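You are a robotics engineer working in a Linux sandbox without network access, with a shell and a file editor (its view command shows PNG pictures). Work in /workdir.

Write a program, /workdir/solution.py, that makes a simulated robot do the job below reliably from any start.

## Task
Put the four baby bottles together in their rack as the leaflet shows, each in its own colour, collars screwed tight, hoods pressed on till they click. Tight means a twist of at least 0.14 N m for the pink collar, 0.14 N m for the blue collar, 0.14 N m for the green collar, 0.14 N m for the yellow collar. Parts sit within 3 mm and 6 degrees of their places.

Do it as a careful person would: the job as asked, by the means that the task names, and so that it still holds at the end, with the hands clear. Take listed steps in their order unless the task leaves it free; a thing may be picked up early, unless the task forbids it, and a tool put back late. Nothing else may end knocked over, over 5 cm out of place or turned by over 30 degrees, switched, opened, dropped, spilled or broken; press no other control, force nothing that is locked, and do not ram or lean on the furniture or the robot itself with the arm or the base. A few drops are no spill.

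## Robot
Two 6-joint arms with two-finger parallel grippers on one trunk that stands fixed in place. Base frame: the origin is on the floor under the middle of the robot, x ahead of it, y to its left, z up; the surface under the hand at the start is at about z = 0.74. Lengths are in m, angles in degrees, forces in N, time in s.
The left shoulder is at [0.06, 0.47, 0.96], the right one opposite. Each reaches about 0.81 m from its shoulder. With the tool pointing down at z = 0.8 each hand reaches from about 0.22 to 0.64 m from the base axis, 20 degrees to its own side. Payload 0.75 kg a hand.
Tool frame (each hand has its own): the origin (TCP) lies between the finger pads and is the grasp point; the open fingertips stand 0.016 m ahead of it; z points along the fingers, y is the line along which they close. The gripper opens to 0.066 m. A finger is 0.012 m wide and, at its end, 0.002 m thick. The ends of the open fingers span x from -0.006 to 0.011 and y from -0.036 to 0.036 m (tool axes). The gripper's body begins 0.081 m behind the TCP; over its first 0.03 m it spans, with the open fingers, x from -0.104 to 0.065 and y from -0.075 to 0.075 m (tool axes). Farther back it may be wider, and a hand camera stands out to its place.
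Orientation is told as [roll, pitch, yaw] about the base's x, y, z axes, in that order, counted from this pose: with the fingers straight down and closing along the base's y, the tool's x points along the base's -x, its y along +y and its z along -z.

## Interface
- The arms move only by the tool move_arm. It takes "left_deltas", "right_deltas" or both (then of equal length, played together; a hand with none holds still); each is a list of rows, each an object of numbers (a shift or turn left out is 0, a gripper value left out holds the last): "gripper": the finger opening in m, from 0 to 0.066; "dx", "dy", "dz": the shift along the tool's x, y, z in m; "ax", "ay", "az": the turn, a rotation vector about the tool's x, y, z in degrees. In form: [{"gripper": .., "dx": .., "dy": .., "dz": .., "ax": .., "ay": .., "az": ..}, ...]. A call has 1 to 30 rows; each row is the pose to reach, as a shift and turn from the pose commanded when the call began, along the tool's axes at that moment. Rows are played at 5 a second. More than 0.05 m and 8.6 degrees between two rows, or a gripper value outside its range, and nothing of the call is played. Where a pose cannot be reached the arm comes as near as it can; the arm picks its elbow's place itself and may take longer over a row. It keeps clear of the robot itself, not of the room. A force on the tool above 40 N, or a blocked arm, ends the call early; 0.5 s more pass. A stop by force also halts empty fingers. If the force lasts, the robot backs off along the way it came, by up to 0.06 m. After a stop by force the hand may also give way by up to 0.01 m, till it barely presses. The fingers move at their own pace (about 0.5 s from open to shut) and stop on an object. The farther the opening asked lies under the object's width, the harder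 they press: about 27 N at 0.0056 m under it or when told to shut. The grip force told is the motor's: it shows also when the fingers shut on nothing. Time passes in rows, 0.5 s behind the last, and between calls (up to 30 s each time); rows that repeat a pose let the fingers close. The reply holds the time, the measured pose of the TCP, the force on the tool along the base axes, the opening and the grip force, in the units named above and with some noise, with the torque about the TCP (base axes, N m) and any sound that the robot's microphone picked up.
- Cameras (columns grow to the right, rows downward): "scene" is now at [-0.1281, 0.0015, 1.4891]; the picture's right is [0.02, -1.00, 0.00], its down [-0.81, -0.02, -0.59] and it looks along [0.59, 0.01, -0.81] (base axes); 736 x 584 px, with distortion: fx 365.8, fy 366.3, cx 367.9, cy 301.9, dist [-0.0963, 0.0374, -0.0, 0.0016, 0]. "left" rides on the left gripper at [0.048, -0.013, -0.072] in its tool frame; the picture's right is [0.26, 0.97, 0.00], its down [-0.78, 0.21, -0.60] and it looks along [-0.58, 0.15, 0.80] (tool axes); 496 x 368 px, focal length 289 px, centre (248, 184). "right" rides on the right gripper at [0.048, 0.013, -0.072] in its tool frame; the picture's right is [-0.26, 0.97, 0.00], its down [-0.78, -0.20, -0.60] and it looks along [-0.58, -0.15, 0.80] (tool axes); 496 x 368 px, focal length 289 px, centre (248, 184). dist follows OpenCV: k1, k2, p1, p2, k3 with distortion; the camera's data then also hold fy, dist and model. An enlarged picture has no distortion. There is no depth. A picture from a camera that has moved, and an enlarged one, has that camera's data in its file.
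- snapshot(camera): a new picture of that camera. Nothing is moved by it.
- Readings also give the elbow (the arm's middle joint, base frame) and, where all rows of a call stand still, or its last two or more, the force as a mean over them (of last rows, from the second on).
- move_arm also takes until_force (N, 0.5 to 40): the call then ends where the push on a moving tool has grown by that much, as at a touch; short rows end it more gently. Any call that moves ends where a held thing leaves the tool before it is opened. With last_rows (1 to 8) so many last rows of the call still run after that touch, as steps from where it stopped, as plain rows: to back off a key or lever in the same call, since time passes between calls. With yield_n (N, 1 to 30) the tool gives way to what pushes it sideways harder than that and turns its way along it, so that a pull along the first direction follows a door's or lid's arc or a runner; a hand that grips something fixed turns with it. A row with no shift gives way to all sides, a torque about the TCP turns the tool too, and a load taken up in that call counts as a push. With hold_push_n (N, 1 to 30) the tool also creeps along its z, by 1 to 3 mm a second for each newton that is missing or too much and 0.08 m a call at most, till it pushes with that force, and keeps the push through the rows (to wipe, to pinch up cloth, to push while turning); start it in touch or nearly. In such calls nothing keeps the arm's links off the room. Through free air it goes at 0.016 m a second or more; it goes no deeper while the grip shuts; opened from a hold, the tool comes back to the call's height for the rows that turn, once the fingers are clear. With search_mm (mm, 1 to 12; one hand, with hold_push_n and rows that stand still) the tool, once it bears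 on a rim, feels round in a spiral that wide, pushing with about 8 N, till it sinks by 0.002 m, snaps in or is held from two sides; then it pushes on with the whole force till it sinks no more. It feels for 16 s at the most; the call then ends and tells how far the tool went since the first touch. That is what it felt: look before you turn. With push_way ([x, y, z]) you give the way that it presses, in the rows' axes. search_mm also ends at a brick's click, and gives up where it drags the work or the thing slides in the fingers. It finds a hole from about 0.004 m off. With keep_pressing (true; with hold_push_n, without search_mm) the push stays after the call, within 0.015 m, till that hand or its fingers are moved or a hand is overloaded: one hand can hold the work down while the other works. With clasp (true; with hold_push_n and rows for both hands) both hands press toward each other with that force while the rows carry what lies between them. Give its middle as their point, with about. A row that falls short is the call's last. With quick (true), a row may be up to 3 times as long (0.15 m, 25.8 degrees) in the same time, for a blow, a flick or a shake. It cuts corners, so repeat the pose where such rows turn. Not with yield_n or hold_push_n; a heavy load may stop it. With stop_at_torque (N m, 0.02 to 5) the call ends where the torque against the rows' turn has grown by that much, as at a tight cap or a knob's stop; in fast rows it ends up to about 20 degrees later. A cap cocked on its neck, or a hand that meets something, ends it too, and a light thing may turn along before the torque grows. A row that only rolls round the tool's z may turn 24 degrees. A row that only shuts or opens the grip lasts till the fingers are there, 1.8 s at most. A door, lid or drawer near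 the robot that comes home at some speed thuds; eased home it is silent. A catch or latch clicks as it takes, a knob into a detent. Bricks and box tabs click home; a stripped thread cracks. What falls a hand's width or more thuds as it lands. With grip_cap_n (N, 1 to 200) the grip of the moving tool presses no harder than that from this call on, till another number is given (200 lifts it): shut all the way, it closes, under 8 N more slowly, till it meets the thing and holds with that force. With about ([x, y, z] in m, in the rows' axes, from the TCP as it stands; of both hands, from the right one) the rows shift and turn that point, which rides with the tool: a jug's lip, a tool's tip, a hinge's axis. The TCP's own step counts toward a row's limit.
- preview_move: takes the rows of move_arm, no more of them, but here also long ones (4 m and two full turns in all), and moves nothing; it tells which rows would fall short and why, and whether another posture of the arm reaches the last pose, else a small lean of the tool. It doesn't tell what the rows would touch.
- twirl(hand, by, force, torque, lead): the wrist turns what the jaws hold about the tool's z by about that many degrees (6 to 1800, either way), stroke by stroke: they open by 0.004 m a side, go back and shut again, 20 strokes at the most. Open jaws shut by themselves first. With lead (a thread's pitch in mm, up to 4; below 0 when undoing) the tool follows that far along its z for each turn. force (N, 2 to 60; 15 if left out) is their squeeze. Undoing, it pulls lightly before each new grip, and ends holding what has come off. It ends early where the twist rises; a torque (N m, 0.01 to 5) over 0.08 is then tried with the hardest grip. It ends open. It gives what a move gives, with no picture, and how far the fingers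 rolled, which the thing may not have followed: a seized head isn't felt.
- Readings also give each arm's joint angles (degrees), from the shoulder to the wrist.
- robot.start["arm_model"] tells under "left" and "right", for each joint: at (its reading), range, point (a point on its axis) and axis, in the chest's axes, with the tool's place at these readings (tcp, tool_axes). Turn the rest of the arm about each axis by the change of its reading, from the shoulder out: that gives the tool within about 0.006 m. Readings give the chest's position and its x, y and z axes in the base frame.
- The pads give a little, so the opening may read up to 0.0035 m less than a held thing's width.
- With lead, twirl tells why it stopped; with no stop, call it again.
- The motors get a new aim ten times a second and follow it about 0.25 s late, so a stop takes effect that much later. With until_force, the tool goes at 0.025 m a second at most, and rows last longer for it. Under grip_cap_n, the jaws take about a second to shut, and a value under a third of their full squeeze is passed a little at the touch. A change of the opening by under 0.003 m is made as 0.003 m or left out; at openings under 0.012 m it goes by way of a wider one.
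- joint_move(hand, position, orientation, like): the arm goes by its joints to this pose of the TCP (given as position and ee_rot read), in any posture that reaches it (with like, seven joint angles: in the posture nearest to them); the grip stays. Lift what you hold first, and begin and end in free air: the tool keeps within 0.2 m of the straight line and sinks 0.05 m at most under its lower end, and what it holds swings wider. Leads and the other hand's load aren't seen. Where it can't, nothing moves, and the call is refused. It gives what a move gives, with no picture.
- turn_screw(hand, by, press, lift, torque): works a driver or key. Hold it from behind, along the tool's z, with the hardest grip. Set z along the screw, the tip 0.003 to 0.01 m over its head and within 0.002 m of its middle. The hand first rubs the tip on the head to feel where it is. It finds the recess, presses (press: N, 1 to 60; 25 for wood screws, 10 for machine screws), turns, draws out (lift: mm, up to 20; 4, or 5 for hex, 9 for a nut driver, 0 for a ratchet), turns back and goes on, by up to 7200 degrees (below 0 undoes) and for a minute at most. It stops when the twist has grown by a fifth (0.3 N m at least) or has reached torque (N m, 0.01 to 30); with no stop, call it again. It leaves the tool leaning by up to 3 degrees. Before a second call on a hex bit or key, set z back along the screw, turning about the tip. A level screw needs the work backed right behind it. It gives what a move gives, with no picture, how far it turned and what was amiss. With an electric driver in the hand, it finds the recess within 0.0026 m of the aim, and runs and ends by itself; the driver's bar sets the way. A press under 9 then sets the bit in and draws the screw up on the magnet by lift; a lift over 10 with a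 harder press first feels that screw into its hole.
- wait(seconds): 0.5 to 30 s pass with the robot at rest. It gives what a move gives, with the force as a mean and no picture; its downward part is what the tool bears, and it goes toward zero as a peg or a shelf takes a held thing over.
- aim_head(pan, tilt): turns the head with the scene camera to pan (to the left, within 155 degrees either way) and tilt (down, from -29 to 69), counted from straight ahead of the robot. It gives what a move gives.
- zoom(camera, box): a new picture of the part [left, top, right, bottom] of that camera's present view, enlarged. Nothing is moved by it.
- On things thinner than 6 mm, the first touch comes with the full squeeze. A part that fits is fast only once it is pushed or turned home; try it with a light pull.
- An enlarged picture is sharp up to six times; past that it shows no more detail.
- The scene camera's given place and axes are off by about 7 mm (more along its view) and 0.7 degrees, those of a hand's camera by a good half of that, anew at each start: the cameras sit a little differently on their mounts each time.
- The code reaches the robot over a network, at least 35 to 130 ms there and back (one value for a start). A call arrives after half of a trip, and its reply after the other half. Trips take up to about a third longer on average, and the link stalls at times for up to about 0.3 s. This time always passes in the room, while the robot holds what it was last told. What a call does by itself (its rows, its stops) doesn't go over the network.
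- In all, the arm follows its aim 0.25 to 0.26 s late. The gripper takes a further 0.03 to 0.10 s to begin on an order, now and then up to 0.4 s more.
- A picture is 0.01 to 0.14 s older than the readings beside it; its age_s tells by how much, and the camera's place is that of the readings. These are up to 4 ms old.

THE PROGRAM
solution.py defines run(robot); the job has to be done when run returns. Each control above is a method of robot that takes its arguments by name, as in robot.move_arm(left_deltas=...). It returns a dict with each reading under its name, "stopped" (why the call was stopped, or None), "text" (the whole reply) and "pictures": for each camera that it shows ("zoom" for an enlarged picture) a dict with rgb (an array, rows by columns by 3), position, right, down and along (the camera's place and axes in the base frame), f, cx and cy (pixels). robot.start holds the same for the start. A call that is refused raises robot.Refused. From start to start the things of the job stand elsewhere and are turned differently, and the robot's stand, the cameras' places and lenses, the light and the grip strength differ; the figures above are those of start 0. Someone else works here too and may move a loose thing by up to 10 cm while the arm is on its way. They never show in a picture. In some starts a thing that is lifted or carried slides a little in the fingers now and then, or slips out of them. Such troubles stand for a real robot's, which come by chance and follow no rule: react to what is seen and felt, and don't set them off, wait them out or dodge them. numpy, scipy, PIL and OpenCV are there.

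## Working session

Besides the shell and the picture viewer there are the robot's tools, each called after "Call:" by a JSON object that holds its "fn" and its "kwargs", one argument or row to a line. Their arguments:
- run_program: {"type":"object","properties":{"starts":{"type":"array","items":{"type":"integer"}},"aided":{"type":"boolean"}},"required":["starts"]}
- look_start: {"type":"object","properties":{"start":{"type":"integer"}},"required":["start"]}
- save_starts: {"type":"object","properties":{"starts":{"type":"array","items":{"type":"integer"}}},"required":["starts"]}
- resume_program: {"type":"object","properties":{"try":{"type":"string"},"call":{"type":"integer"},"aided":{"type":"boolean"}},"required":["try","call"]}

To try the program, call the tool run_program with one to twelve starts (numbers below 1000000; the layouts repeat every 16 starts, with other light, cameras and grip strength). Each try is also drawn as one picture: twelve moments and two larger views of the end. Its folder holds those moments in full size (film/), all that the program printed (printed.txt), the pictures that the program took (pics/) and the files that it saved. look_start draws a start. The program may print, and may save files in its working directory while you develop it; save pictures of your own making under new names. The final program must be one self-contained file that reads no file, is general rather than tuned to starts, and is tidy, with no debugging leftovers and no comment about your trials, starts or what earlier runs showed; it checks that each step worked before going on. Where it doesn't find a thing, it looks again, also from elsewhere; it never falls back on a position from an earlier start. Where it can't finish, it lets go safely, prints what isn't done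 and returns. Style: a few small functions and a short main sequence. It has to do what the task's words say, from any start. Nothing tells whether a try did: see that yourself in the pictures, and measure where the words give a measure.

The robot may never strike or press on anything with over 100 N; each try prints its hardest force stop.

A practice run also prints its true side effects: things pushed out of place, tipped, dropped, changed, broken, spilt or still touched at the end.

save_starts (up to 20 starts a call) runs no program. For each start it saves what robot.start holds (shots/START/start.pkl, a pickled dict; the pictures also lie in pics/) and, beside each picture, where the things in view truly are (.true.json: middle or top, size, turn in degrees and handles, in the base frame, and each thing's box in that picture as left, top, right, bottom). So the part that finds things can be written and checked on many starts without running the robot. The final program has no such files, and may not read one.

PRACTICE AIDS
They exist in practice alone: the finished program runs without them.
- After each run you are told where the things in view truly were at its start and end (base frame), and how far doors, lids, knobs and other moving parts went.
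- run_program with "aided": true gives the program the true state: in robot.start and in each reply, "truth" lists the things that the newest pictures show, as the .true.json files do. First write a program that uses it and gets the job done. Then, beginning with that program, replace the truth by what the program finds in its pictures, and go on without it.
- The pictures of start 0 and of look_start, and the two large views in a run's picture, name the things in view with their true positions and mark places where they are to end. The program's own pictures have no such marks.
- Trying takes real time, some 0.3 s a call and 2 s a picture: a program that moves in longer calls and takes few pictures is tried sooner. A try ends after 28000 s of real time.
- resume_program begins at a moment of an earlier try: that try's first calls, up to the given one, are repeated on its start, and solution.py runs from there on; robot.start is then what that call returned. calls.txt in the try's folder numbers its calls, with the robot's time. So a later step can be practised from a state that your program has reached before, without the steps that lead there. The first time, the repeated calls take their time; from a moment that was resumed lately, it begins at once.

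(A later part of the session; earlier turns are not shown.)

```bash
cd /workdir && cat src/a_geom.py src/b_shapes.py src/c_vision.py
```

```text
"""Puts four baby bottles together in their rack: bottles, vent tubes, teats, collars, hoods."""
import copy
import itertools
from collections import namedtuple

import cv2
import numpy as np
from scipy.spatial import ConvexHull, cKDTree
from scipy.spatial.transform import Rotation

TABLE = 0.74
UP = np.array([0., 0., 1.])
DOWNWARD = np.diag([-1., 1., -1.])
COLOURS = ('pink', 'blue', 'green', 'yellow')


# ---------------------------------------------------------------- geometry

def turn(vector):
    return Rotation.from_rotvec(vector, degrees=True).as_matrix()


def turn_of(matrix):
    return Rotation.from_matrix(matrix).as_rotvec(degrees=True)


def unit(v):
    return v / np.linalg.norm(v, axis=-1, keepdims=True)


def norm(v):
    return float(np.linalg.norm(v))


def heading(v):
    return float(np.degrees(np.arctan2(v[1], v[0])))


def wrap(angle):
    return (angle + 180) % 360 - 180


def swing(a, b):
    """The shortest turn that takes direction a to direction b."""
    c = np.cross(a, b)
    return turn(c / max(norm(c), 1e-12) * np.degrees(np.arctan2(norm(c), a @ b)))


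class Pose:
    def __init__(self, p, R=np.eye(3)):
        self.p, self.R = np.array(p, float), R

    def __matmul__(self, other):
        return Pose(self.out(other.p), self.R @ other.R)

    def inv(self):
        return Pose(-self.p @ self.R, self.R.T)

    def out(self, points):
        return points @ self.R.T + self.p

    def into(self, points):
        return (points - self.p) @ self.R

    def shifted(self, by):
        return Pose(self.p + by, self.R)

    def turned(self, Q, about):
        return Pose(about + Q @ (self.p - about), Q @ self.R)

    @property
    def axis(self):
        return self.R[:, 2]

    @property
    def lean(self):
        return float(np.degrees(np.arccos(np.clip(self.R[2, 2], -1, 1))))


class Shape:
    """A solid of revolution, given by its profile (r, z) in mm, anticlockwise."""
    CELL = 0.0002

    def __init__(self, profile):
        self.points = p = np.array(profile, float) / 1000
        self.steps = np.roll(p, -1, 0) - p
        self.normals = unit(self.steps[:, ::-1] * [1, -1])
        self.radius, self.height = p.max(0)
        self.middle = UP * self.height / 2
        self.bound = np.hypot(p[:, 0], p[:, 1] - self.height / 2).max()
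        self.skin = np.vstack([np.linspace(a, a + step, int(abs(step[1]) / 0.012) + 1, endpoint=False)
                               for a, step in zip(p, self.steps) if a[0] > 0])
        cells = p / self.CELL + [-0.5, 1.5]
        self.mask = np.zeros(cells.max(0)[::-1].astype(int) + 4, np.uint8)
        cv2.fillPoly(self.mask, [np.round(cells * 16).astype(np.int32)], 1, shift=4)

    def rests(self):
        """The ways it can lie on a flat top, upright first: the lean of its axis and the height of its middle."""
        hull = ConvexHull(np.vstack([self.points, self.points * [-1, 1]]) - [0, self.height / 2])
        lengths = np.linalg.norm(np.diff(hull.points[hull.simplices], axis=1)[:, 0], axis=1)
        return [(0., self.height / 2)] + [(np.degrees(np.arccos(-nz)), -depth) for (nr, nz, depth), length
                                          in zip(hull.equations, lengths) if nr > -0.01 and nz > -0.9 and length > 0.011]

    def inside(self, q):
        i = np.clip((q[..., 2] / self.CELL + 2).astype(int), 0, self.mask.shape[0] - 1)
        j = np.minimum((np.hypot(q[..., 0], q[..., 1]) / self.CELL).astype(int), self.mask.shape[1] - 1)
        return self.mask[i, j] > 0

    def hits(self, eye, points):
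        """How far from the eye the rays through the points first meet the solid (inf if never)."""
        rays = unit(points - eye)
        nearest = rays @ (self.middle - eye)
        near = np.linalg.norm(eye + rays * nearest[:, None] - self.middle, axis=1) < self.bound
        t = nearest[near, None] + np.arange(-self.bound, self.bound, 0.0008)
        far = np.full(len(points), np.inf)
        far[near] = np.where(self.inside(eye + rays[near, None] * t[..., None]), t, np.inf).min(1, initial=np.inf)
        return far

    def contour(self, eye, gap):
        """Points where the line of sight grazes the surface, with their outward normals."""
        rho, found = np.hypot(*eye[:2]) + 1e-9, []
        for i, ((r, z), n, step) in enumerate(zip(self.points, self.normals, self.steps)):
            m = self.normals[i - 1]
            if r > 0 and m[0] * n[1] > m[1] * n[0]:
                a = np.linspace(-np.pi, np.pi, int(2 * np.pi * r / gap) + 2, endpoint=False)
                g, h = (v[0] * (rho * np.cos(a) - r) + v[1] * (eye[2] - z) for v in (m, n))
                k = g * h < 0
                blend = unit(abs(h[k, None]) * m + abs(g[k, None]) * n)
                found.append(np.c_[np.tile([r, z], (k.sum(), 1)), a[k], blend])
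            side = n[0] * r - n[1] * (eye[2] - z)
            if abs(side) < abs(n[0]) * rho and r + step[0] / 2 > 0:
                count, a = int(norm(step) / gap) + 1, np.arccos(side / (n[0] * rho))
                line = self.points[i] + np.outer((np.arange(count) + 0.5) / count, step)
                found += [np.c_[line, np.tile([b, *n], (count, 1))] for b in (a, -a)]
        r, z, a, nr, nz = np.vstack(found).T
        c, s = np.cos(a + np.arctan2(eye[1], eye[0])), np.sin(a + np.arctan2(eye[1], eye[0]))
        return np.c_[r * c, r * s, z], np.c_[nr * c, nr * s, nz]


SHAPES = dict(
    holder=Shape([(0, 0), (7.5, 0), (7.5, 50), (0, 50)]),
    post=Shape([(0, 0), (4, 0), (4, 9), (0, 9)]),
    ring=Shape([(26.6, 0), (31.2, 0), (31.2, 19.5), (27.9, 19.5), (26.6, 17.6)]),
    bottle=Shape([(0, 0), (24, 0), (25.5, 3), (25.5, 56), (26, 56), (26, 70), (23.8, 75), (18.8, 82.8), (18.8, 98), (0, 98)]),
    vent=Shape([(0, 0), (2.8, 0), (3.8, 1.5), (3.8, 38), (12.8, 38), (15.8, 40.4), (15.8, 42.7), (18.5, 42.7), (18.5, 45),
                (7.2, 45), (7.2, 54.5), (5.8, 56), (0, 56)]),
    teat=Shape([(0, 0), (18.3, 0), (18.3, 2.6), (14.8, 2.6), (14.8, 12.3), (11.5, 17), (6, 24.5), (5.1, 31.5), (6, 38),
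                (4.2, 41), (2.5, 42), (0, 42)]),
    collar=Shape([(20, 0), (26, 0), (26, 13.5), (22.3, 13.5), (22.3, 19), (15.8, 19), (15.8, 16.3), (20, 16.3)]),
    hood=Shape([(0, 0), (26, 0), (23.8, 41), (22.2, 45.8), (19.3, 48.8), (16, 50), (0, 50)]))
VENT_STEM = 0.036


class Part:
    def __init__(self, kind, colour, pose, squash=1.):
        self.kind, self.colour, self.pose, self.shape, self.squash = kind, colour, pose, SHAPES[kind], squash

    def __str__(self):
        return self.kind if self.kind == self.colour else f'{self.colour} {self.kind}'

    def at(self, pose):
        return Part(self.kind, self.colour, pose, self.squash)

    def shifted(self, by):
        return self.at(self.pose.shifted(by))

    @property
    def middle(self):
        return self.pose.out(self.shape.middle)

    @property
    def bulk(self):
        """The middle of what shows most of it."""
        return self.pose.out(UP * 0.044) if self.kind == 'vent' else self.middle

    @property
    def in_holder(self):
        return self.kind == 'vent' and self.pose.lean < 20 and 0.009 < self.pose.p[2] - TABLE < 0.025

    def columns(self):
        """Upright cylinders that enclose the part: x, y, radius, top."""
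        r, z = self.shape.skin.T
        centres = self.pose.out(np.outer(z, UP))
        return np.c_[centres[:, :2], r, centres[:, 2] + r * norm(self.pose.axis[:2])]

    def hits(self, eye, points):
        return self.shape.hits(self.pose.into(eye) / self.squash, self.pose.into(points) / self.squash)

    def outline(self, eye, others=(), gap=0.002):
        """The stretch of the part's outline that shows against another colour, with its normals."""
        points, normals = self.shape.contour(self.pose.into(eye) / self.squash, gap)
        shown = (points[:, 2] > VENT_STEM) | (not self.in_holder)
        points, normals = self.pose.out(points[shown] * self.squash), normals[shown] @ self.pose.R.T
        beside, far = points + normals * 0.0006, np.linalg.norm(points - eye, axis=1)
        free = np.isinf(self.hits(eye, beside))
        for other in others:
            if norm(np.cross(unit(self.middle - eye), other.middle - eye)) < 2 * self.shape.bound + other.shape.bound:
                free &= other.hits(eye, beside) > (1e3 if alike(other.colour, self.colour) else far)
        return points[free], normals[free]


# ---------------------------------------------------------------- pictures

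TINTS = dict(pink=(5, 15, 0.3), blue=(-118, 10, 0.33), green=(147, 20, 0.3), yellow=(82, 5, 0.42),
             vent=(-67, 10, 0.3), teat=(68, 5, 0.42))  # hue, its leeway, full strength
PALE = np.array([0.012, 0.012, -0.024])  # pale things are a little warm on the whole
TINT_AXES = np.array([[1, 1], [-1, 1], [0, -2]]) / np.sqrt([2, 6])


def tint(rgb):
    """A colour without its brightness, as a point in a plane with grey at the origin."""
    return np.log(rgb + np.float32(12)) @ TINT_AXES.astype(np.float32)


def likeness(rgb, colour):
    """How much each pixel has this part colour: 1 for the colour, 0 for grey, less for other colours."""
    (hue, leeway, full), (u, v) = TINTS[colour], np.moveaxis(tint(rgb), -1, 0)
    off = np.radians(np.maximum(abs(wrap(np.degrees(np.arctan2(v, u)) - hue)) - leeway, 0))
    like = np.minimum(np.hypot(u, v) / full, 1) * (np.cos(off) - 1.5 * np.sin(off))
    return np.maximum(like, -0.3) * np.clip(rgb.max(-1) / 20 - 1.5, 0, 1)


def alike(colour, other):
    return colour in TINTS and other in TINTS and abs(TINTS[colour][0] - TINTS[other][0]) < 20


def is_gripper(rgb):
    return (rgb.max(-1) < 70) & (np.linalg.norm(tint(rgb), axis=-1) < 0.18)


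def white_balance(picture):
    """The gains that take a camera's colour cast off the pale things in its picture."""
    rgb = cv2.blur(picture['rgb'].astype(np.float32), (5, 5))
    logs = np.log(rgb[(rgb.min(-1) > 70) & (rgb.max(-1) < 250) & (np.linalg.norm(tint(rgb), axis=-1) < 0.25)])
    cast = np.percentile(logs.T - logs.mean(1), [8, 92], axis=1).mean(0) if len(logs) > 5000 else PALE
    return np.exp(PALE - cast)


def told_pose(picture):
    u, _, v = np.linalg.svd(np.array([picture['right'], picture['down'], picture['along']]).T)
    return Pose(picture['position'], u @ v)


class View:
    """A picture with the pose of its camera."""

    def __init__(self, picture, pose, gains, arm=None):
        self.rgb, self.pose, self.arm = np.minimum(picture['rgb'] * gains, 255).astype(np.float32), pose, arm
        self.f, self.centre = picture['f'], np.array([picture['cx'], picture['cy']]) - 0.5
        self.size, self.maps = np.array(self.rgb.shape[1::-1]), {}
        self.smooth = cv2.GaussianBlur(self.rgb, (0, 0), 0.8)
        self.clear = np.pad(~is_gripper(self.smooth)[2:-2, 2:-2], 2).astype(np.float32)

    def seen_from(self, pose):
        view = copy.copy(self)
        view.pose = pose
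        return view

    def pixel(self, points):
        q = self.pose.into(points)
        return q[..., :2] / np.maximum(q[..., 2:], 1e-3) * self.f + self.centre

    def on_level(self, pixels, z):
        rays = np.c_[(pixels - self.centre) / self.f, np.ones(len(pixels))] @ self.pose.R.T
        return self.pose.p + rays * (z - self.pose.p[2]) / np.minimum(rays[:, 2:], -1e-3)

    def shows(self, pixels, margin=3):
        return ((pixels > margin) & (pixels < self.size - margin - 1)).all(-1)

    def sees(self, pixels):
        """Which pixels are in the picture and not on a gripper."""
        return sample(self.clear, pixels) > 0.5

    def scale(self, point):
        """Pixels per metre at this point."""
        return self.f / max(self.pose.into(point)[2], 0.02)

    def like(self, colour):
        if colour not in self.maps:
            self.maps[colour] = likeness(self.smooth, colour)
        return self.maps[colour]

    def grain(self):
        """At each pixel, the direction of the edge there (its angle doubled), weighted by how clear it is."""
        across, down = (cv2.Sobel(np.log(self.smooth + 12), -1, i, 1 - i) for i in (1, 0))
        edge = ((across + 1j * down) ** 2).sum(2)
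        edge *= cv2.erode(self.clear, np.ones((7, 7))) / (abs(edge) + 0.03)
        return np.dstack([edge.real, edge.imag])

    def edges(self, colour, points, normals, reach):
        """Seeks a colour's border across an outline. Gives the outline points with the borders found."""
        pixels = self.pixel(points)
        across = unit(self.pixel(points + normals * 1e-4) - pixels + 1e-9)
        t = np.arange(-reach - 4, reach + 4.1, 0.5)
        lines = pixels[:, None] + across[:, None] * t[:, None]
        rgb = np.mean([sample(self.rgb, lines + k * across[:, None, ::-1] * [-1, 1]) for k in (-1, 0, 1)], 0)
        like = likeness(rgb, colour)
        contrast = np.linalg.norm(rgb[:, 10:-6] - rgb[:, 6:-10], axis=2)
        drop = (like[:, :-16] + like[:, 3:-13] - like[:, 16:] - like[:, 13:-3]) / 2
        clear = self.sees(lines)
        drop *= clear[:, 16:] & clear[:, :-16]
        rows, last = np.arange(len(points)), contrast.shape[1] - 2
        j = np.clip((drop * contrast).argmax(1), 1, last)
        for _ in range(2):
            j = np.clip(j + np.argmax([contrast[rows, j + k] for k in (-1, 0, 1)], 0) - 1, 1, last)
        a, b, c = (contrast[rows, j + k] for k in (-1, 0, 1))
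        offset = t[8:-8][j] + 0.5 * np.clip((a - c) / (2 * (a - 2 * b + c) - 1e-4), -1, 1)
        found = pixels + across * offset[:, None]
        good = (drop[rows, j] > 0.2) & (b > 8) & self.shows(found)
        return points[good], found[good], across[good]


def sample(image, pixels):
    grid = np.clip(pixels, -1e4, 1e4).astype(np.float32)
    return cv2.remap(image, grid[..., 0], grid[..., 1], cv2.INTER_LINEAR, borderMode=cv2.BORDER_REPLICATE)


def match(view, part, shifts, others=()):
    """From 0 to 1, for each shift of the part: its colour lies inside of its outline and not outside."""
    points, normals = part.outline(view.pose.p, others, gap=0.004)
    if len(points) < 6:
        return np.zeros(len(shifts))
    margin = max(0.002, 2 / view.scale(part.middle))
    inner, outer = (view.pixel(points + side * normals + shifts[:, None]) for side in (-margin, margin))
    seen = view.sees(inner) & view.sees(outer)
    inner, outer = sample(view.like(part.colour), inner), sample(view.like(part.colour), outer)
    gain = np.clip((inner - outer) / 0.4, -0.5, 1) * np.clip(inner / 0.4 + 0.3, 0, 1)
    return (gain * seen).sum(1) / np.maximum(seen.sum(1), 0.7 * len(points))


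def seek(view, parts, radius, others=(), plane=np.eye(3)[:2]):
    """The shift of the parts within a radius, level or in a plane, that matches best, and how well."""
    shift = np.zeros(3)
    for span, count in ((radius, min(int(radius / 0.002) + 1, 24)), (0.003, 3)):
        steps = np.linspace(-span, span, 2 * count + 1)
        shifts = np.array(list(itertools.product(steps, steps))) @ plane
        scores = np.mean([match(view, part.shifted(shift), shifts,
                                [*others, *(p.shifted(shift) for p in parts if p is not part)]) for part in parts], 0)
        shift = shift + shifts[scores.argmax()]
    return shift, scores.max()


def track(before, was, view, part, pivot):
    """The part, shifted and tipped about the pivot till the edges that it had in an earlier picture recur best."""
    steps, eye = np.linspace(-1, 1, 110) * was.shape.bound, before.pose.p
    through = was.middle + np.array(list(itertools.product(steps, steps))) @ before.pose.R.T[:2]
    old, far = sample(before.grain(), before.pixel(through)[None])[0], was.hits(eye, through)
    chosen = (far < 1) & (np.linalg.norm(old, axis=1) > 0.25)
    if chosen.sum() < 30:
        return part
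    points = was.pose.into(eye + unit(through[chosen] - eye) * far[chosen, None]) - part.pose.into(pivot)
    spread = np.array([4, 0.8, 4, 1.5, 9])  # mm along the part's axes and degrees of lean
    best, grain, dice = np.zeros((1, 5)), view.grain(), np.random.default_rng(0)
    for size in (1.2, 0.7, 0.45, 0.3, 0.2, 0.12, 0.07, 0.03):
        tries = np.vstack([np.zeros(5), best, np.resize(best, (500, 5)) + size * spread * dice.normal(size=(500, 5))])
        moved = points @ turn(np.c_[tries[:, 3:], 0 * tries[:, 0]]).transpose(0, 2, 1) + tries[:, None, :3] / 1000
        new = sample(cv2.GaussianBlur(grain, (0, 0), 4 * size), view.pixel(pivot + moved @ part.pose.R.T))
        scores = (new * old[chosen]).sum((1, 2)) / (1 + 0.03 * np.linalg.norm(tries / spread, axis=1))
        best = tries[np.argsort(-scores)[:8]]
    step = best[0] * (scores.max() > max(scores[0] / 0.92, 0.3 * (old[chosen] ** 2).sum()))
    note('track', None, None, best[0], round(scores.max() / (old[chosen] ** 2).sum(), 2), round(scores[0] / scores.max(), 2), 'MOVED' * int(step.any()))
    return part.at(part.pose.turned(turn(part.pose.R[:, :2] @ step[3:]), pivot).shifted(part.pose.R @ step[:3] / 1000))


def robust_step(J, r):
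    """The step that brings the misses r down, with little heed to the wild ones."""
    step = np.zeros(J.shape[1])
    for _ in range(6):
        w = (1 + ((r + J @ step) / 1.5) ** 2) ** -0.5
        step = -np.linalg.solve((J.T * w) @ J, (J.T * w) @ r)
    return step


def fit(views, part, spread, others=(), reaches=(4, 2.5, 1.5, 1.5), prior=None, axes=np.eye(3)):
    """Fits the part's outline, which may show a little wide or narrow, to the pictures. Spread: how far off its
    pose may be, as mm along the axes and degrees of lean. Gives the part, the share of its outline that fits,
    and the covariance of its place."""
    prior = prior or part
    weight, x = 1 / np.square([*spread, 0.4 if part.kind in ('bottle', 'hood') else 0.2]), np.zeros(6)
    x[:3], x[3:5] = (part.middle - prior.middle) @ axes * 1000, (turn_of(part.pose.R @ prior.pose.R.T) @ prior.pose.R)[:2]

    def posed(y):
        return prior.pose.turned(turn(prior.pose.R[:, :2] @ y[3:5]), prior.middle).shifted(axes @ y[:3] / 1000)

    for reach in reaches:
        found, expected = [], 0
        for view in views:
            points, normals = part.outline(view.pose.p, others, gap=0.0015)
            if len(points):
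                mm = view.scale(part.middle) / 1000
                expected += view.sees(view.pixel(points + normals * 0.001)[None]).sum()
                points, pixels, across = view.edges(part.colour, points, normals, max(2, round(reach * mm)))
                found.append((view, mm, part.pose.into(points), pixels, across))
        if sum(len(f[2]) for f in found) < 12:
            return part, 0., np.diag(1 / weight[:3])

        def misses(y):
            pose = posed(y)
            return np.concatenate([(((view.pixel(pose.out(points)) - pixels) * across).sum(1) + y[5] * mm) / max(mm, 1.5) / 0.3
                                   for view, mm, points, pixels, across in found])

        for _ in range(4):
            r = misses(x)
            J = np.array([misses(x + 0.01 * e) - r for e in np.eye(6)]).T / 0.01
            w = 0.25 / (1 + (r / reach) ** 2)
            information = (J.T * w) @ J + np.diag(weight)
            x = x - np.linalg.solve(information, (J.T * w) @ r + weight * x)
        part = part.at(posed(x))
    return part, min(1., (abs(misses(x)) < 2.5).sum() / max(expected, 30)), np.linalg.inv(information)[:3, :3]
```

```bash
cd /workdir && cat src/d_arm.py src/e_survey.py
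```

```text
# ---------------------------------------------------------------- the arms

class Trouble(Exception):
    """A step did not work."""


JOINTS = [0, 1, 3, 4, 5, 6]
OPEN = 0.066
WRIST = np.array([0, 0, -0.2])
REACH = 0.598
FINGER = np.array([[19, 15, -24], [9.2, 2, 16], [9.2, 0, 16], [-4.2, 0, 16], [-13.5, 3, -24]]) / 1000  # its outline at the tip


class Arm:
    """One arm. Poses are those of the real tool: the readings put right by the arm's calibration."""
    SPREAD = np.r_[2, 2, 2, 3, 3, 2, [3] * 3, [0.3] * 3, [4] * 3, 0.4, 0.4]  # of the errors: joints, camera, shoulder
    STIFFNESS = np.array([4, 4, 4, 2, 2, 2])

    def __init__(self, rig, side):
        self.rig, self.side = rig, side
        start = rig.robot.start
        model, chest = start['arm_model'][side], np.array(start['chest position'])
        self.axes, self.pivots = unit(np.array(model['axis'])[JOINTS]), np.array(model['point'])[JOINTS] + chest
        self.zero, self.limits = np.array(model['at'])[JOINTS], np.array(model['range'])[JOINTS] + [4, -4]
        self.tool = Pose(model['tcp'] + chest, Rotation.from_matrix(np.array(model['tool_axes']).T).as_matrix())
        self.mount = self.tool.inv() @ told_pose(start['pictures'][side])
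        self.shoulder, self.gains = self.pivots[1], white_balance(start['pictures'][side])
        self.errors = np.zeros(17)
        self.q, self.aim, self.strain, self.push = self.zero.copy(), self.zero.copy(), np.zeros(6), 0
        self.held, self.held_width, self.mishaps, self.parked = None, 0., 0, False
        self.seen = None  # the last picture of the held part, and the part as it was then

    def chain(self, q):
        """The tool's pose at these joint angles, and its Jacobian (mm and degrees per degree)."""
        R, t, axes, pivots = np.eye(3), np.zeros(3), [], []
        for axis, pivot, Q in zip(self.axes, self.pivots, turn(self.axes * (q - self.zero)[:, None])):
            axes.append(R @ axis)
            pivots.append(R @ pivot + t)
            R, t = R @ Q, t + R @ (pivot - Q @ pivot)
        pose = Pose(t, R) @ self.tool
        return pose, np.c_[np.radians(np.cross(axes, pose.p - pivots)) * 1000, axes].T

    def real(self, q, errors=None):
        """As chain, with the errors of the joints and of the shoulder's place."""
        errors = self.errors if errors is None else errors
        pose, J = self.chain(q + errors[:6])
        return pose.turned(turn([*errors[15:], 0]), self.shoulder).shifted(errors[12:15] / 1000), J

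    def eye(self, errors=None):
        """The hand camera's pose on the tool."""
        errors = self.errors if errors is None else errors
        return Pose(self.mount.p + errors[6:9] / 1000, turn(errors[9:12]) @ self.mount.R)

    def solve(self, goal, q, model=None):
        """Joint angles near q for the goal, and by how many mm or degrees they miss it."""
        for _ in range(25):
            pose, J = (model or self.real)(q)
            miss = np.r_[(goal.p - pose.p) * 1000, turn_of(goal.R @ pose.R.T)]
            if abs(miss).max() < 0.01:
                break
            step = np.linalg.solve(J.T @ J + 1e-4 * np.eye(6), J.T @ miss)
            q = q + step * min(1, 15 / abs(step).max())
        return q, abs(miss).max()

    def bent(self, goal):
        """Joint angles for the goal with the elbow up and the wrist bent, and by how much they miss it."""
        q = np.array([self.zero[0], 25, 70, 0, 70, 0.])
        q[0] += self.axes[0, 2] * wrap(heading(goal.out(WRIST) - self.shoulder) - heading(self.chain(q)[0].p - self.shoulder))
        pose, J = self.chain(q)
        q[5] = heading(swing(goal.axis, pose.axis) @ goal.R[:, 0] @ pose.R) * (J[3:, 5] @ pose.axis)
        q, miss = self.solve(goal, q)
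        q[5] = wrap(q[5])
        return q, miss

    def posture(self, goal):
        """As bent, if the arm can take these angles; else None."""
        q, miss = self.bent(goal)
        fits = miss < 1 and q[4] > 10 and abs(q[3]) < 125 and (q == np.clip(q, *self.limits.T)).all()
        return q if fits else None

    def sweep(self, start, goal):
        """The most that a joint turns between two poses; inf if the arm cannot take them."""
        first, last = self.posture(start), self.posture(goal)
        return np.inf if first is None or last is None else abs(last - first).max()

    def stretch(self, pose):
        return norm(pose.out(WRIST) - self.shoulder)

    def within_reach(self, pose):
        """The pose, drawn toward the shoulder as far as it takes to reach it."""
        way = pose.out(WRIST) - self.shoulder
        spare = np.sqrt(max(REACH ** 2 - way[2] ** 2, 0)) - norm(way[:2])
        return pose.shifted(unit(way * [1, 1, 0]) * min(spare, 0))

    def angles(self, told, q):
        """Joint angles that fit a told pose of the tool better than the rounded readings q do."""
        pose, J = self.chain(q)
        miss, w = np.r_[(told.p - pose.p) * 1000, turn_of(told.R @ pose.R.T)], np.array([1, 1, 1, 2, 2, 2])
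        return q + np.linalg.solve((J.T * w ** 2) @ J + np.eye(6), J.T @ (miss * w ** 2))

    def read(self, reply):
        R = Rotation.from_euler('xyz', reply[self.side + '_ee_rot'], degrees=True).as_matrix() @ DOWNWARD
        self.q = self.angles(Pose(reply[self.side + '_position'], R), np.array(reply[self.side + '_joint angles'])[JOINTS])
        self.width, self.force = reply[self.side + '_grip_width'], np.array(reply[self.side + '_force'])
        self.twist = self.pose.R[2] @ R.T @ reply[self.side + '_torque']  # about the true upright

    @property
    def pose(self):
        return self.real(self.q)[0]

    @property
    def load(self):
        """The held part where it is now."""
        return self.held.at(self.pose @ self.held.pose)

    def facing(self, point, tilt=0., yaw=0., roll=0.):
        """A pose at the point, the fingers leaning away from the shoulder by tilt."""
        R = turn(UP * (heading(point - self.shoulder) + yaw)) @ turn([0, -tilt, 0]) @ turn(UP * roll) @ DOWNWARD
        return Pose(point, R)

    def play(self, q):
        """How far each joint's aim has to lie off it to move it backward and forward against friction and weight."""
        lever = -self.chain(q)[1][2, 1]
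        return (np.array([-0.16, -1.15 - 0.165 * lever, -0.9, -0.15, -0.18, -0.18]),
                np.array([0.19, 0.35 - 0.062 * lever, 0.05, 0.15, 0.2, 0.18]))

    def line(self, goals, step, anew):
        """Joint angles along straight lines through the goals. Anew: in the posture that suits the last goal."""
        path = [self.q]
        for goal in goals:
            first = path[-1]
            start = self.real(first)[0]
            angle = norm(turn_of(goal.R @ start.R.T))
            last, miss = self.solve(goal, self.bent(goals[-1] if anew else goal)[0] if anew or angle > 21 else first)
            if miss > 3:
                raise Trouble('a pose is out of reach')
            count = int(max(norm(goal.p - start.p) / step, abs(last - first).max() / 7, angle / 7)) + 1
            for share in np.arange(1, count + 1) / count:
                q = first + share * (last - first)
                path.append(self.solve(self.within_reach(Pose(start.p + share * (goal.p - start.p), self.real(q)[0].R)), q)[0])
        return np.clip(path, *self.limits.T)

    def follow(self, path, push=0., grip=None, **options):
        """Plays a path of joint angles. Each aim leads its joint by the joint's play and by what it takes
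        to push downward with this force, which is eased in."""
        aims, reached, way = [], path[0] + self.strain, np.zeros(6)
        loaded = self.push or push
        while len(aims) < len(path) - 1 or self.push < push:
            q, self.push = path[min(len(aims) + 1, len(path) - 1)], min(self.push + 3, push)
            self.strain = -self.push * np.degrees(self.chain(q)[1][2]) / 1000 / self.STIFFNESS
            moves = abs(q + self.strain - reached) > [0.03, 0.03, 0.04, 0.1, 0.1, 0.3]
            way, reached = np.where(moves, np.sign(q + self.strain - reached), way), np.where(moves, q + self.strain, reached)
            back, forth = self.play(q)
            lead = (back + forth) / 2 + way * (forth - back) / 2
            aims.append(reached + lead)
        reply = self.play_aims(aims, grip, **options)
        if reply['stopped'] or push > 20 and self.force[2] < 4:  # the robot has dropped its aim
            self.aim, self.strain, self.push = self.q.copy(), np.zeros(6), 0
        elif not loaded:
            slack = self.aim - self.q
            self.aim += np.where(way, 0.5 * (lead - slack), np.clip(slack, back - 0.1, forth + 0.1) - slack)
        if self.held and self.width < 0.5 * self.held_width:
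            part, self.held = self.held, None
            raise Trouble(f'the {part} slipped out')
        return reply

    def play_aims(self, aims, grip, **options):
        dense = [self.aim]
        for aim in aims:
            a, b = self.chain(dense[-1])[0], self.chain(aim)[0]
            count = int(max(norm(b.p - a.p) / 0.047, norm(turn_of(b.R @ a.R.T)) / 8.2)) + 1
            dense += list(np.linspace(dense[-1], aim, count + 1)[1:])
        for first in range(1, len(dense), 30):
            rows, origin = [], self.chain(self.aim)[0].inv()
            for aim in dense[first:first + 30]:
                step = origin @ self.chain(aim)[0]
                rows.append(dict(zip(('dx', 'dy', 'dz', 'ax', 'ay', 'az'), map(float, np.r_[step.p, turn_of(step.R)]))))
            if grip is not None:
                rows = [dict(row, gripper=float(grip)) for row in rows]
            reply = self.rig.call('move_arm', **{self.side + '_deltas': rows}, **options)
            self.aim = aim.copy()
            if reply['stopped']:
                break
        return reply

    def move(self, *goals, step=0.035, anew=False, **options):
        return self.follow(self.line(goals, step, anew), **options)

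    def glide(self, *goals, **options):
        """A move that should touch nothing."""
        if self.move(*goals, **options)['stopped']:
            raise Trouble(f'the {self.side} arm was stopped on its way')

    def settle(self, goal, within=0.001, tries=5, point=np.zeros(3)):
        """Corrects until a point on the tool is this near to where the goal has it."""
        for _ in range(tries):
            if norm(self.pose.out(point) - goal.out(point)) < within:
                break
            self.glide(goal)

    def grip(self, width, **options):
        return self.rig.call('move_arm', **{self.side + '_deltas': [{'gripper': float(width)}]}, **options)

    def shut(self, force):
        """Shuts the fingers, with each joint's aim in the middle of its play so that the hand keeps still."""
        self.follow([self.q, self.q])
        self.grip(0, grip_cap_n=force)

    def look(self):
        """A picture by the hand camera, with the fingers masked."""
        picture = self.rig.robot.snapshot(camera=self.side)['pictures'][self.side]
        self.q = self.angles(told_pose(picture) @ self.mount.inv(), self.q)
        self.view = view = View(picture, self.pose @ self.eye(), self.gains, self)
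        view.q = self.q
        for side in (-1, 1):
            corners = view.pixel(self.pose.out((FINGER + [0, self.width / 2, 0]) * [1, side, 1]))
            corners[[0, -1]] += 8 * (corners[[0, -1]] - corners[[1, -2]])
            cv2.fillPoly(view.clear, [corners.astype(np.int32)], 0)
        return view


class Rig:
    def __init__(self, robot):
        self.robot = robot
        self.left, self.right = self.arms = Arm(self, 'left'), Arm(self, 'right')
        self.head = robot.start['pictures']['scene']
        self.errors, self.gains, self.clicked = np.zeros(6), white_balance(self.head), False
        self.hear(robot.start)

    def hear(self, reply):
        self.last = reply
        self.clicked |= any(line.startswith('heard') and ('snap' in line or 'click' in line) for line in reply['text'].split('\n'))
        for arm in self.arms:
            arm.read(reply)
        return reply

    def call(self, control, **arguments):
        return self.hear(getattr(self.robot, control)(**arguments))

    def other(self, arm):
        return self.right if arm is self.left else self.left

    def eye(self, errors=None):
        errors = self.errors if errors is None else errors
        return told_pose(self.head) @ Pose(errors[:3] / 1000, turn(errors[3:]))

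    def look(self, point, size):
        """An enlarged picture by the head's camera, of this size in m around the point."""
        lens, q = self.head, self.eye().into(point)
        flat, whole = q[:2] / q[2], np.array(lens['rgb'].shape[1::-1])
        flat *= 1 + np.polyval([*lens.get('dist', [0, 0])[1::-1], 0], flat @ flat)
        half = whole / 2 * np.clip(size / q[2] * lens['f'] / whole[1], 1 / 6, 1)
        centre = np.clip(flat * lens['f'] + [lens['cx'], lens['cy']], half, whole - half)
        box = [int(round(v)) for v in (*(centre - half), *(centre + half))]
        return View(self.robot.zoom(camera='scene', box=box)['pictures']['zoom'], self.eye(), self.gains)


# ---------------------------------------------------------------- finding the parts

FLOOR = TABLE + 0.003
RING_FOOT = TABLE + 0.0095
TRAY = np.array([0.3, 0.26, 0])
ALL_PARTS = [(kind, c) for kind in ('ring', 'bottle', 'collar', 'hood') for c in COLOURS] + [('vent', 'vent'), ('teat', 'teat')] * 4


def table_edge(view, behind):
    """The x at which the table top ends toward the robot, going from a point on it."""
    xs, ys = np.arange(behind[0], 0.15, -0.002), behind[1] + np.linspace(-0.06, 0.06, 13)
    strip = sample(view.smooth, view.pixel(np.array([[(x, y, TABLE) for y in ys] for x in xs])))
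    change = np.median(np.linalg.norm(tint(strip[6:]) - tint(strip[:-6]), axis=2), axis=1)
    return xs[6 + np.argmax(change > 0.4 * change.max())]


def patches(view, colour, known, span):
    """For each patch of the colour within a span of x that no known part covers, a grid of pixels over it."""
    mask = (view.like(colour) > 0.55).astype(np.uint8)
    for part in known:
        if alike(part.colour, colour):
            points, normals = part.shape.contour(part.pose.into(view.pose.p), 0.006)
            cv2.fillConvexPoly(mask, cv2.convexHull(view.pixel(part.pose.out(points + 0.003 * normals)).astype(np.int32)), 0)
    mask = cv2.morphologyEx(mask, cv2.MORPH_OPEN, np.ones((3, 3)))
    for left, top, width, height, area in cv2.connectedComponentsWithStats(mask)[2][1:]:
        middle = view.on_level(np.array([[left + width / 2, top + height / 2]]), FLOOR + 0.03)[0]
        mm = view.scale(middle) / 1000
        if 200 < area / mm ** 2 < 20000 and span[0] - 0.02 < middle[0] < span[1] + 0.05:
            yield np.mgrid[left:left + width:2.5 * mm, top:top + height:2.5 * mm].reshape(2, -1).T


def stances(kind, usual):
    """How a part of this kind may rest: the lean of its axis and the z of its middle."""
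    rests = [(lean, FLOOR + height) for lean, height in SHAPES[kind].rests()]
    if kind == 'ring':
        return [(0, RING_FOOT + SHAPES[kind].height / 2)]
    if kind == 'vent':
        return [(0, rests[0][1] + 0.011)] + rests[:2 if usual else None]
    return rests[:1 if usual else None]


def guesses(view, kind, colour, pixels, usual, known):
    """The parts of this kind that might make a patch, each with its match and its weight of evidence."""
    for lean, z in stances(kind, usual):
        places, found = view.on_level(pixels, z), []
        for yaw in range(0, 360 if 0 < lean < 179 else 1, 15):
            part = Part(kind, colour, Pose(places.mean(0), turn(UP * yaw) @ turn([0, lean, 0])))
            part = part.shifted(places.mean(0) - part.middle)
            scores = match(view, part, places - part.middle)
            found.append((scores.max(), part.shifted(places[scores.argmax()] - part.middle)))
        score, part = max(found, key=lambda f: f[0])
        if score > 0.3:
            shift, score = seek(view, [part], 0.002, known)
            part = part.shifted(shift)
            outline = view.pixel(part.outline(view.pose.p, known)[0]).astype(np.float32)
            if len(outline):
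                yield part, score, (score - (0.6 if lean else 0.5)) * cv2.arcLength(cv2.convexHull(outline), True) / view.scale(part.middle)


def same_thing(a, b, eye):
    """Whether two finds take the same place, or stem from the same patch of colour."""
    apart, both = norm(a.middle - b.middle), a.shape.radius + b.shape.radius
    aside = norm(np.cross(unit(a.bulk - eye), b.bulk - eye))
    return apart < 0.45 * both or alike(a.colour, b.colour) and (apart < 0.65 * both or aside < 0.42 * both)


def best_guesses(views, wanted, known, span, usual, least):
    """For each patch of colour that no known part covers, the likeliest of the wanted parts that match it."""
    for view, colour in itertools.product(views, sorted({c for _, c in wanted})):
        for pixels in patches(view, colour, known, span):
            options = [(weight, part, view) for kind in sorted({k for k, c in wanted if c == colour})
                       for part, score, weight in guesses(view, kind, colour, pixels, usual, known)
                       if score > least and not any(same_thing(part, other, view.pose.p) for other in known)]
            if options:
                yield max(options, key=lambda option: option[0])


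def find_parts(views, wanted, known, span):
    """Finds the wanted parts: first the clear ones as they usually stand or lie, then the rest, and last those
    so far back that they may be drawings on the leaflet."""
    wanted, found, outside = list(wanted), [], []
    for usual, least, back in ((True, 0.8, 0.06), (True, 0.68, 0.06), (False, 0.55, 0.06), (True, 0.7, 0), (False, 0.42, 0.06)):
        outside, count = outside if back else [], -1
        while count < len(found + outside):
            count, options = len(found + outside), best_guesses(views, wanted, known + found + outside, span, usual, least)
            for _, part, view in sorted(options, key=lambda option: -option[0]):
                if (part.kind, part.colour) not in wanted or any(same_thing(part, other, view.pose.p) for other in found + outside):
                    continue
                if span[0] < part.middle[0] < span[1] - back:
                    wanted.remove((part.kind, part.colour))
                    found.append(part)
                else:
                    outside.append(part)
    return found


def find_holders(view, span):
    """The empty vent holders, each told by its dark bore in a white rim."""
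    grey = view.smooth.mean(2)
    mm = view.scale(view.on_level(view.size[None] / 2, FLOOR)[0]) / 1000
    rim = cv2.morphologyEx(grey, cv2.MORPH_CLOSE, cv2.getStructuringElement(cv2.MORPH_ELLIPSE, (int(6 * mm) * 2 + 1,) * 2))
    _, _, boxes, middles = cv2.connectedComponentsWithStats((grey < 0.55 * rim).astype(np.uint8))
    found = []
    for (_, _, width, height, area), middle in zip(boxes[1:], middles[1:]):
        top = view.on_level(middle[None], FLOOR + SHAPES['holder'].height)[0]
        ring = sample(view.smooth, view.pixel(top + 0.006 * turn(np.outer(range(0, 360, 45), UP))[:, 0])[None])[0]
        white = np.linalg.norm(tint(ring), axis=1).max() < 0.2 and ring.mean(1).min() > 0.7 * rim[int(middle[1]), int(middle[0])]
        if white and 15 < area / mm ** 2 < 80 and max(width, height) < 13 * mm and span[0] < top[0] < span[1]:
            found.append(Part('holder', None, Pose(top - UP * SHAPES['holder'].height)))
    return found


def tray_rim(view, near):
    """A row of posts along the rim of the tray near this point. A tray is warmer in colour than the table."""
    cell, options = 0.002, []
    grid = (np.moveaxis(np.mgrid[:321, :321, :1], 0, -1)[:, :, 0] - [160, 160, 0]) * cell
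    warmth = np.clip(tint(view.smooth)[..., 1], -0.1, 0.1) * view.clear
    for yaw in range(-30, 31):
        frame = Pose([*near, TABLE + SHAPES['post'].height], turn(UP * yaw))
        flat = sample(warmth, view.pixel(frame.out(grid)))
        inner, whole, outer = (cv2.boxFilter(flat, -1, (TRAY[1::-1] / cell).round().astype(int) + more, normalize=False) for more in (-5, 1, 7))
        scores = 2 * whole - inner - outer
        options.append((scores.max(), frame @ Pose(grid.reshape(-1, 3)[scores.argmax()])))
    score, tray = max(options, key=lambda option: option[0])
    note('tray', None, None, round(score), tray.p, heading(tray.R[:, 0]))
    corners = tray.out((TRAY / 2 - 0.001) * [[1, 1, 0], [-1, 1, 0], [-1, -1, 0], [1, -1, 0]])
    return [Part('post', None, Pose([x, y, TABLE])) for x, y, _ in np.vstack(np.linspace(corners, np.roll(corners, 1, 0), 60)) if score > 60]
```

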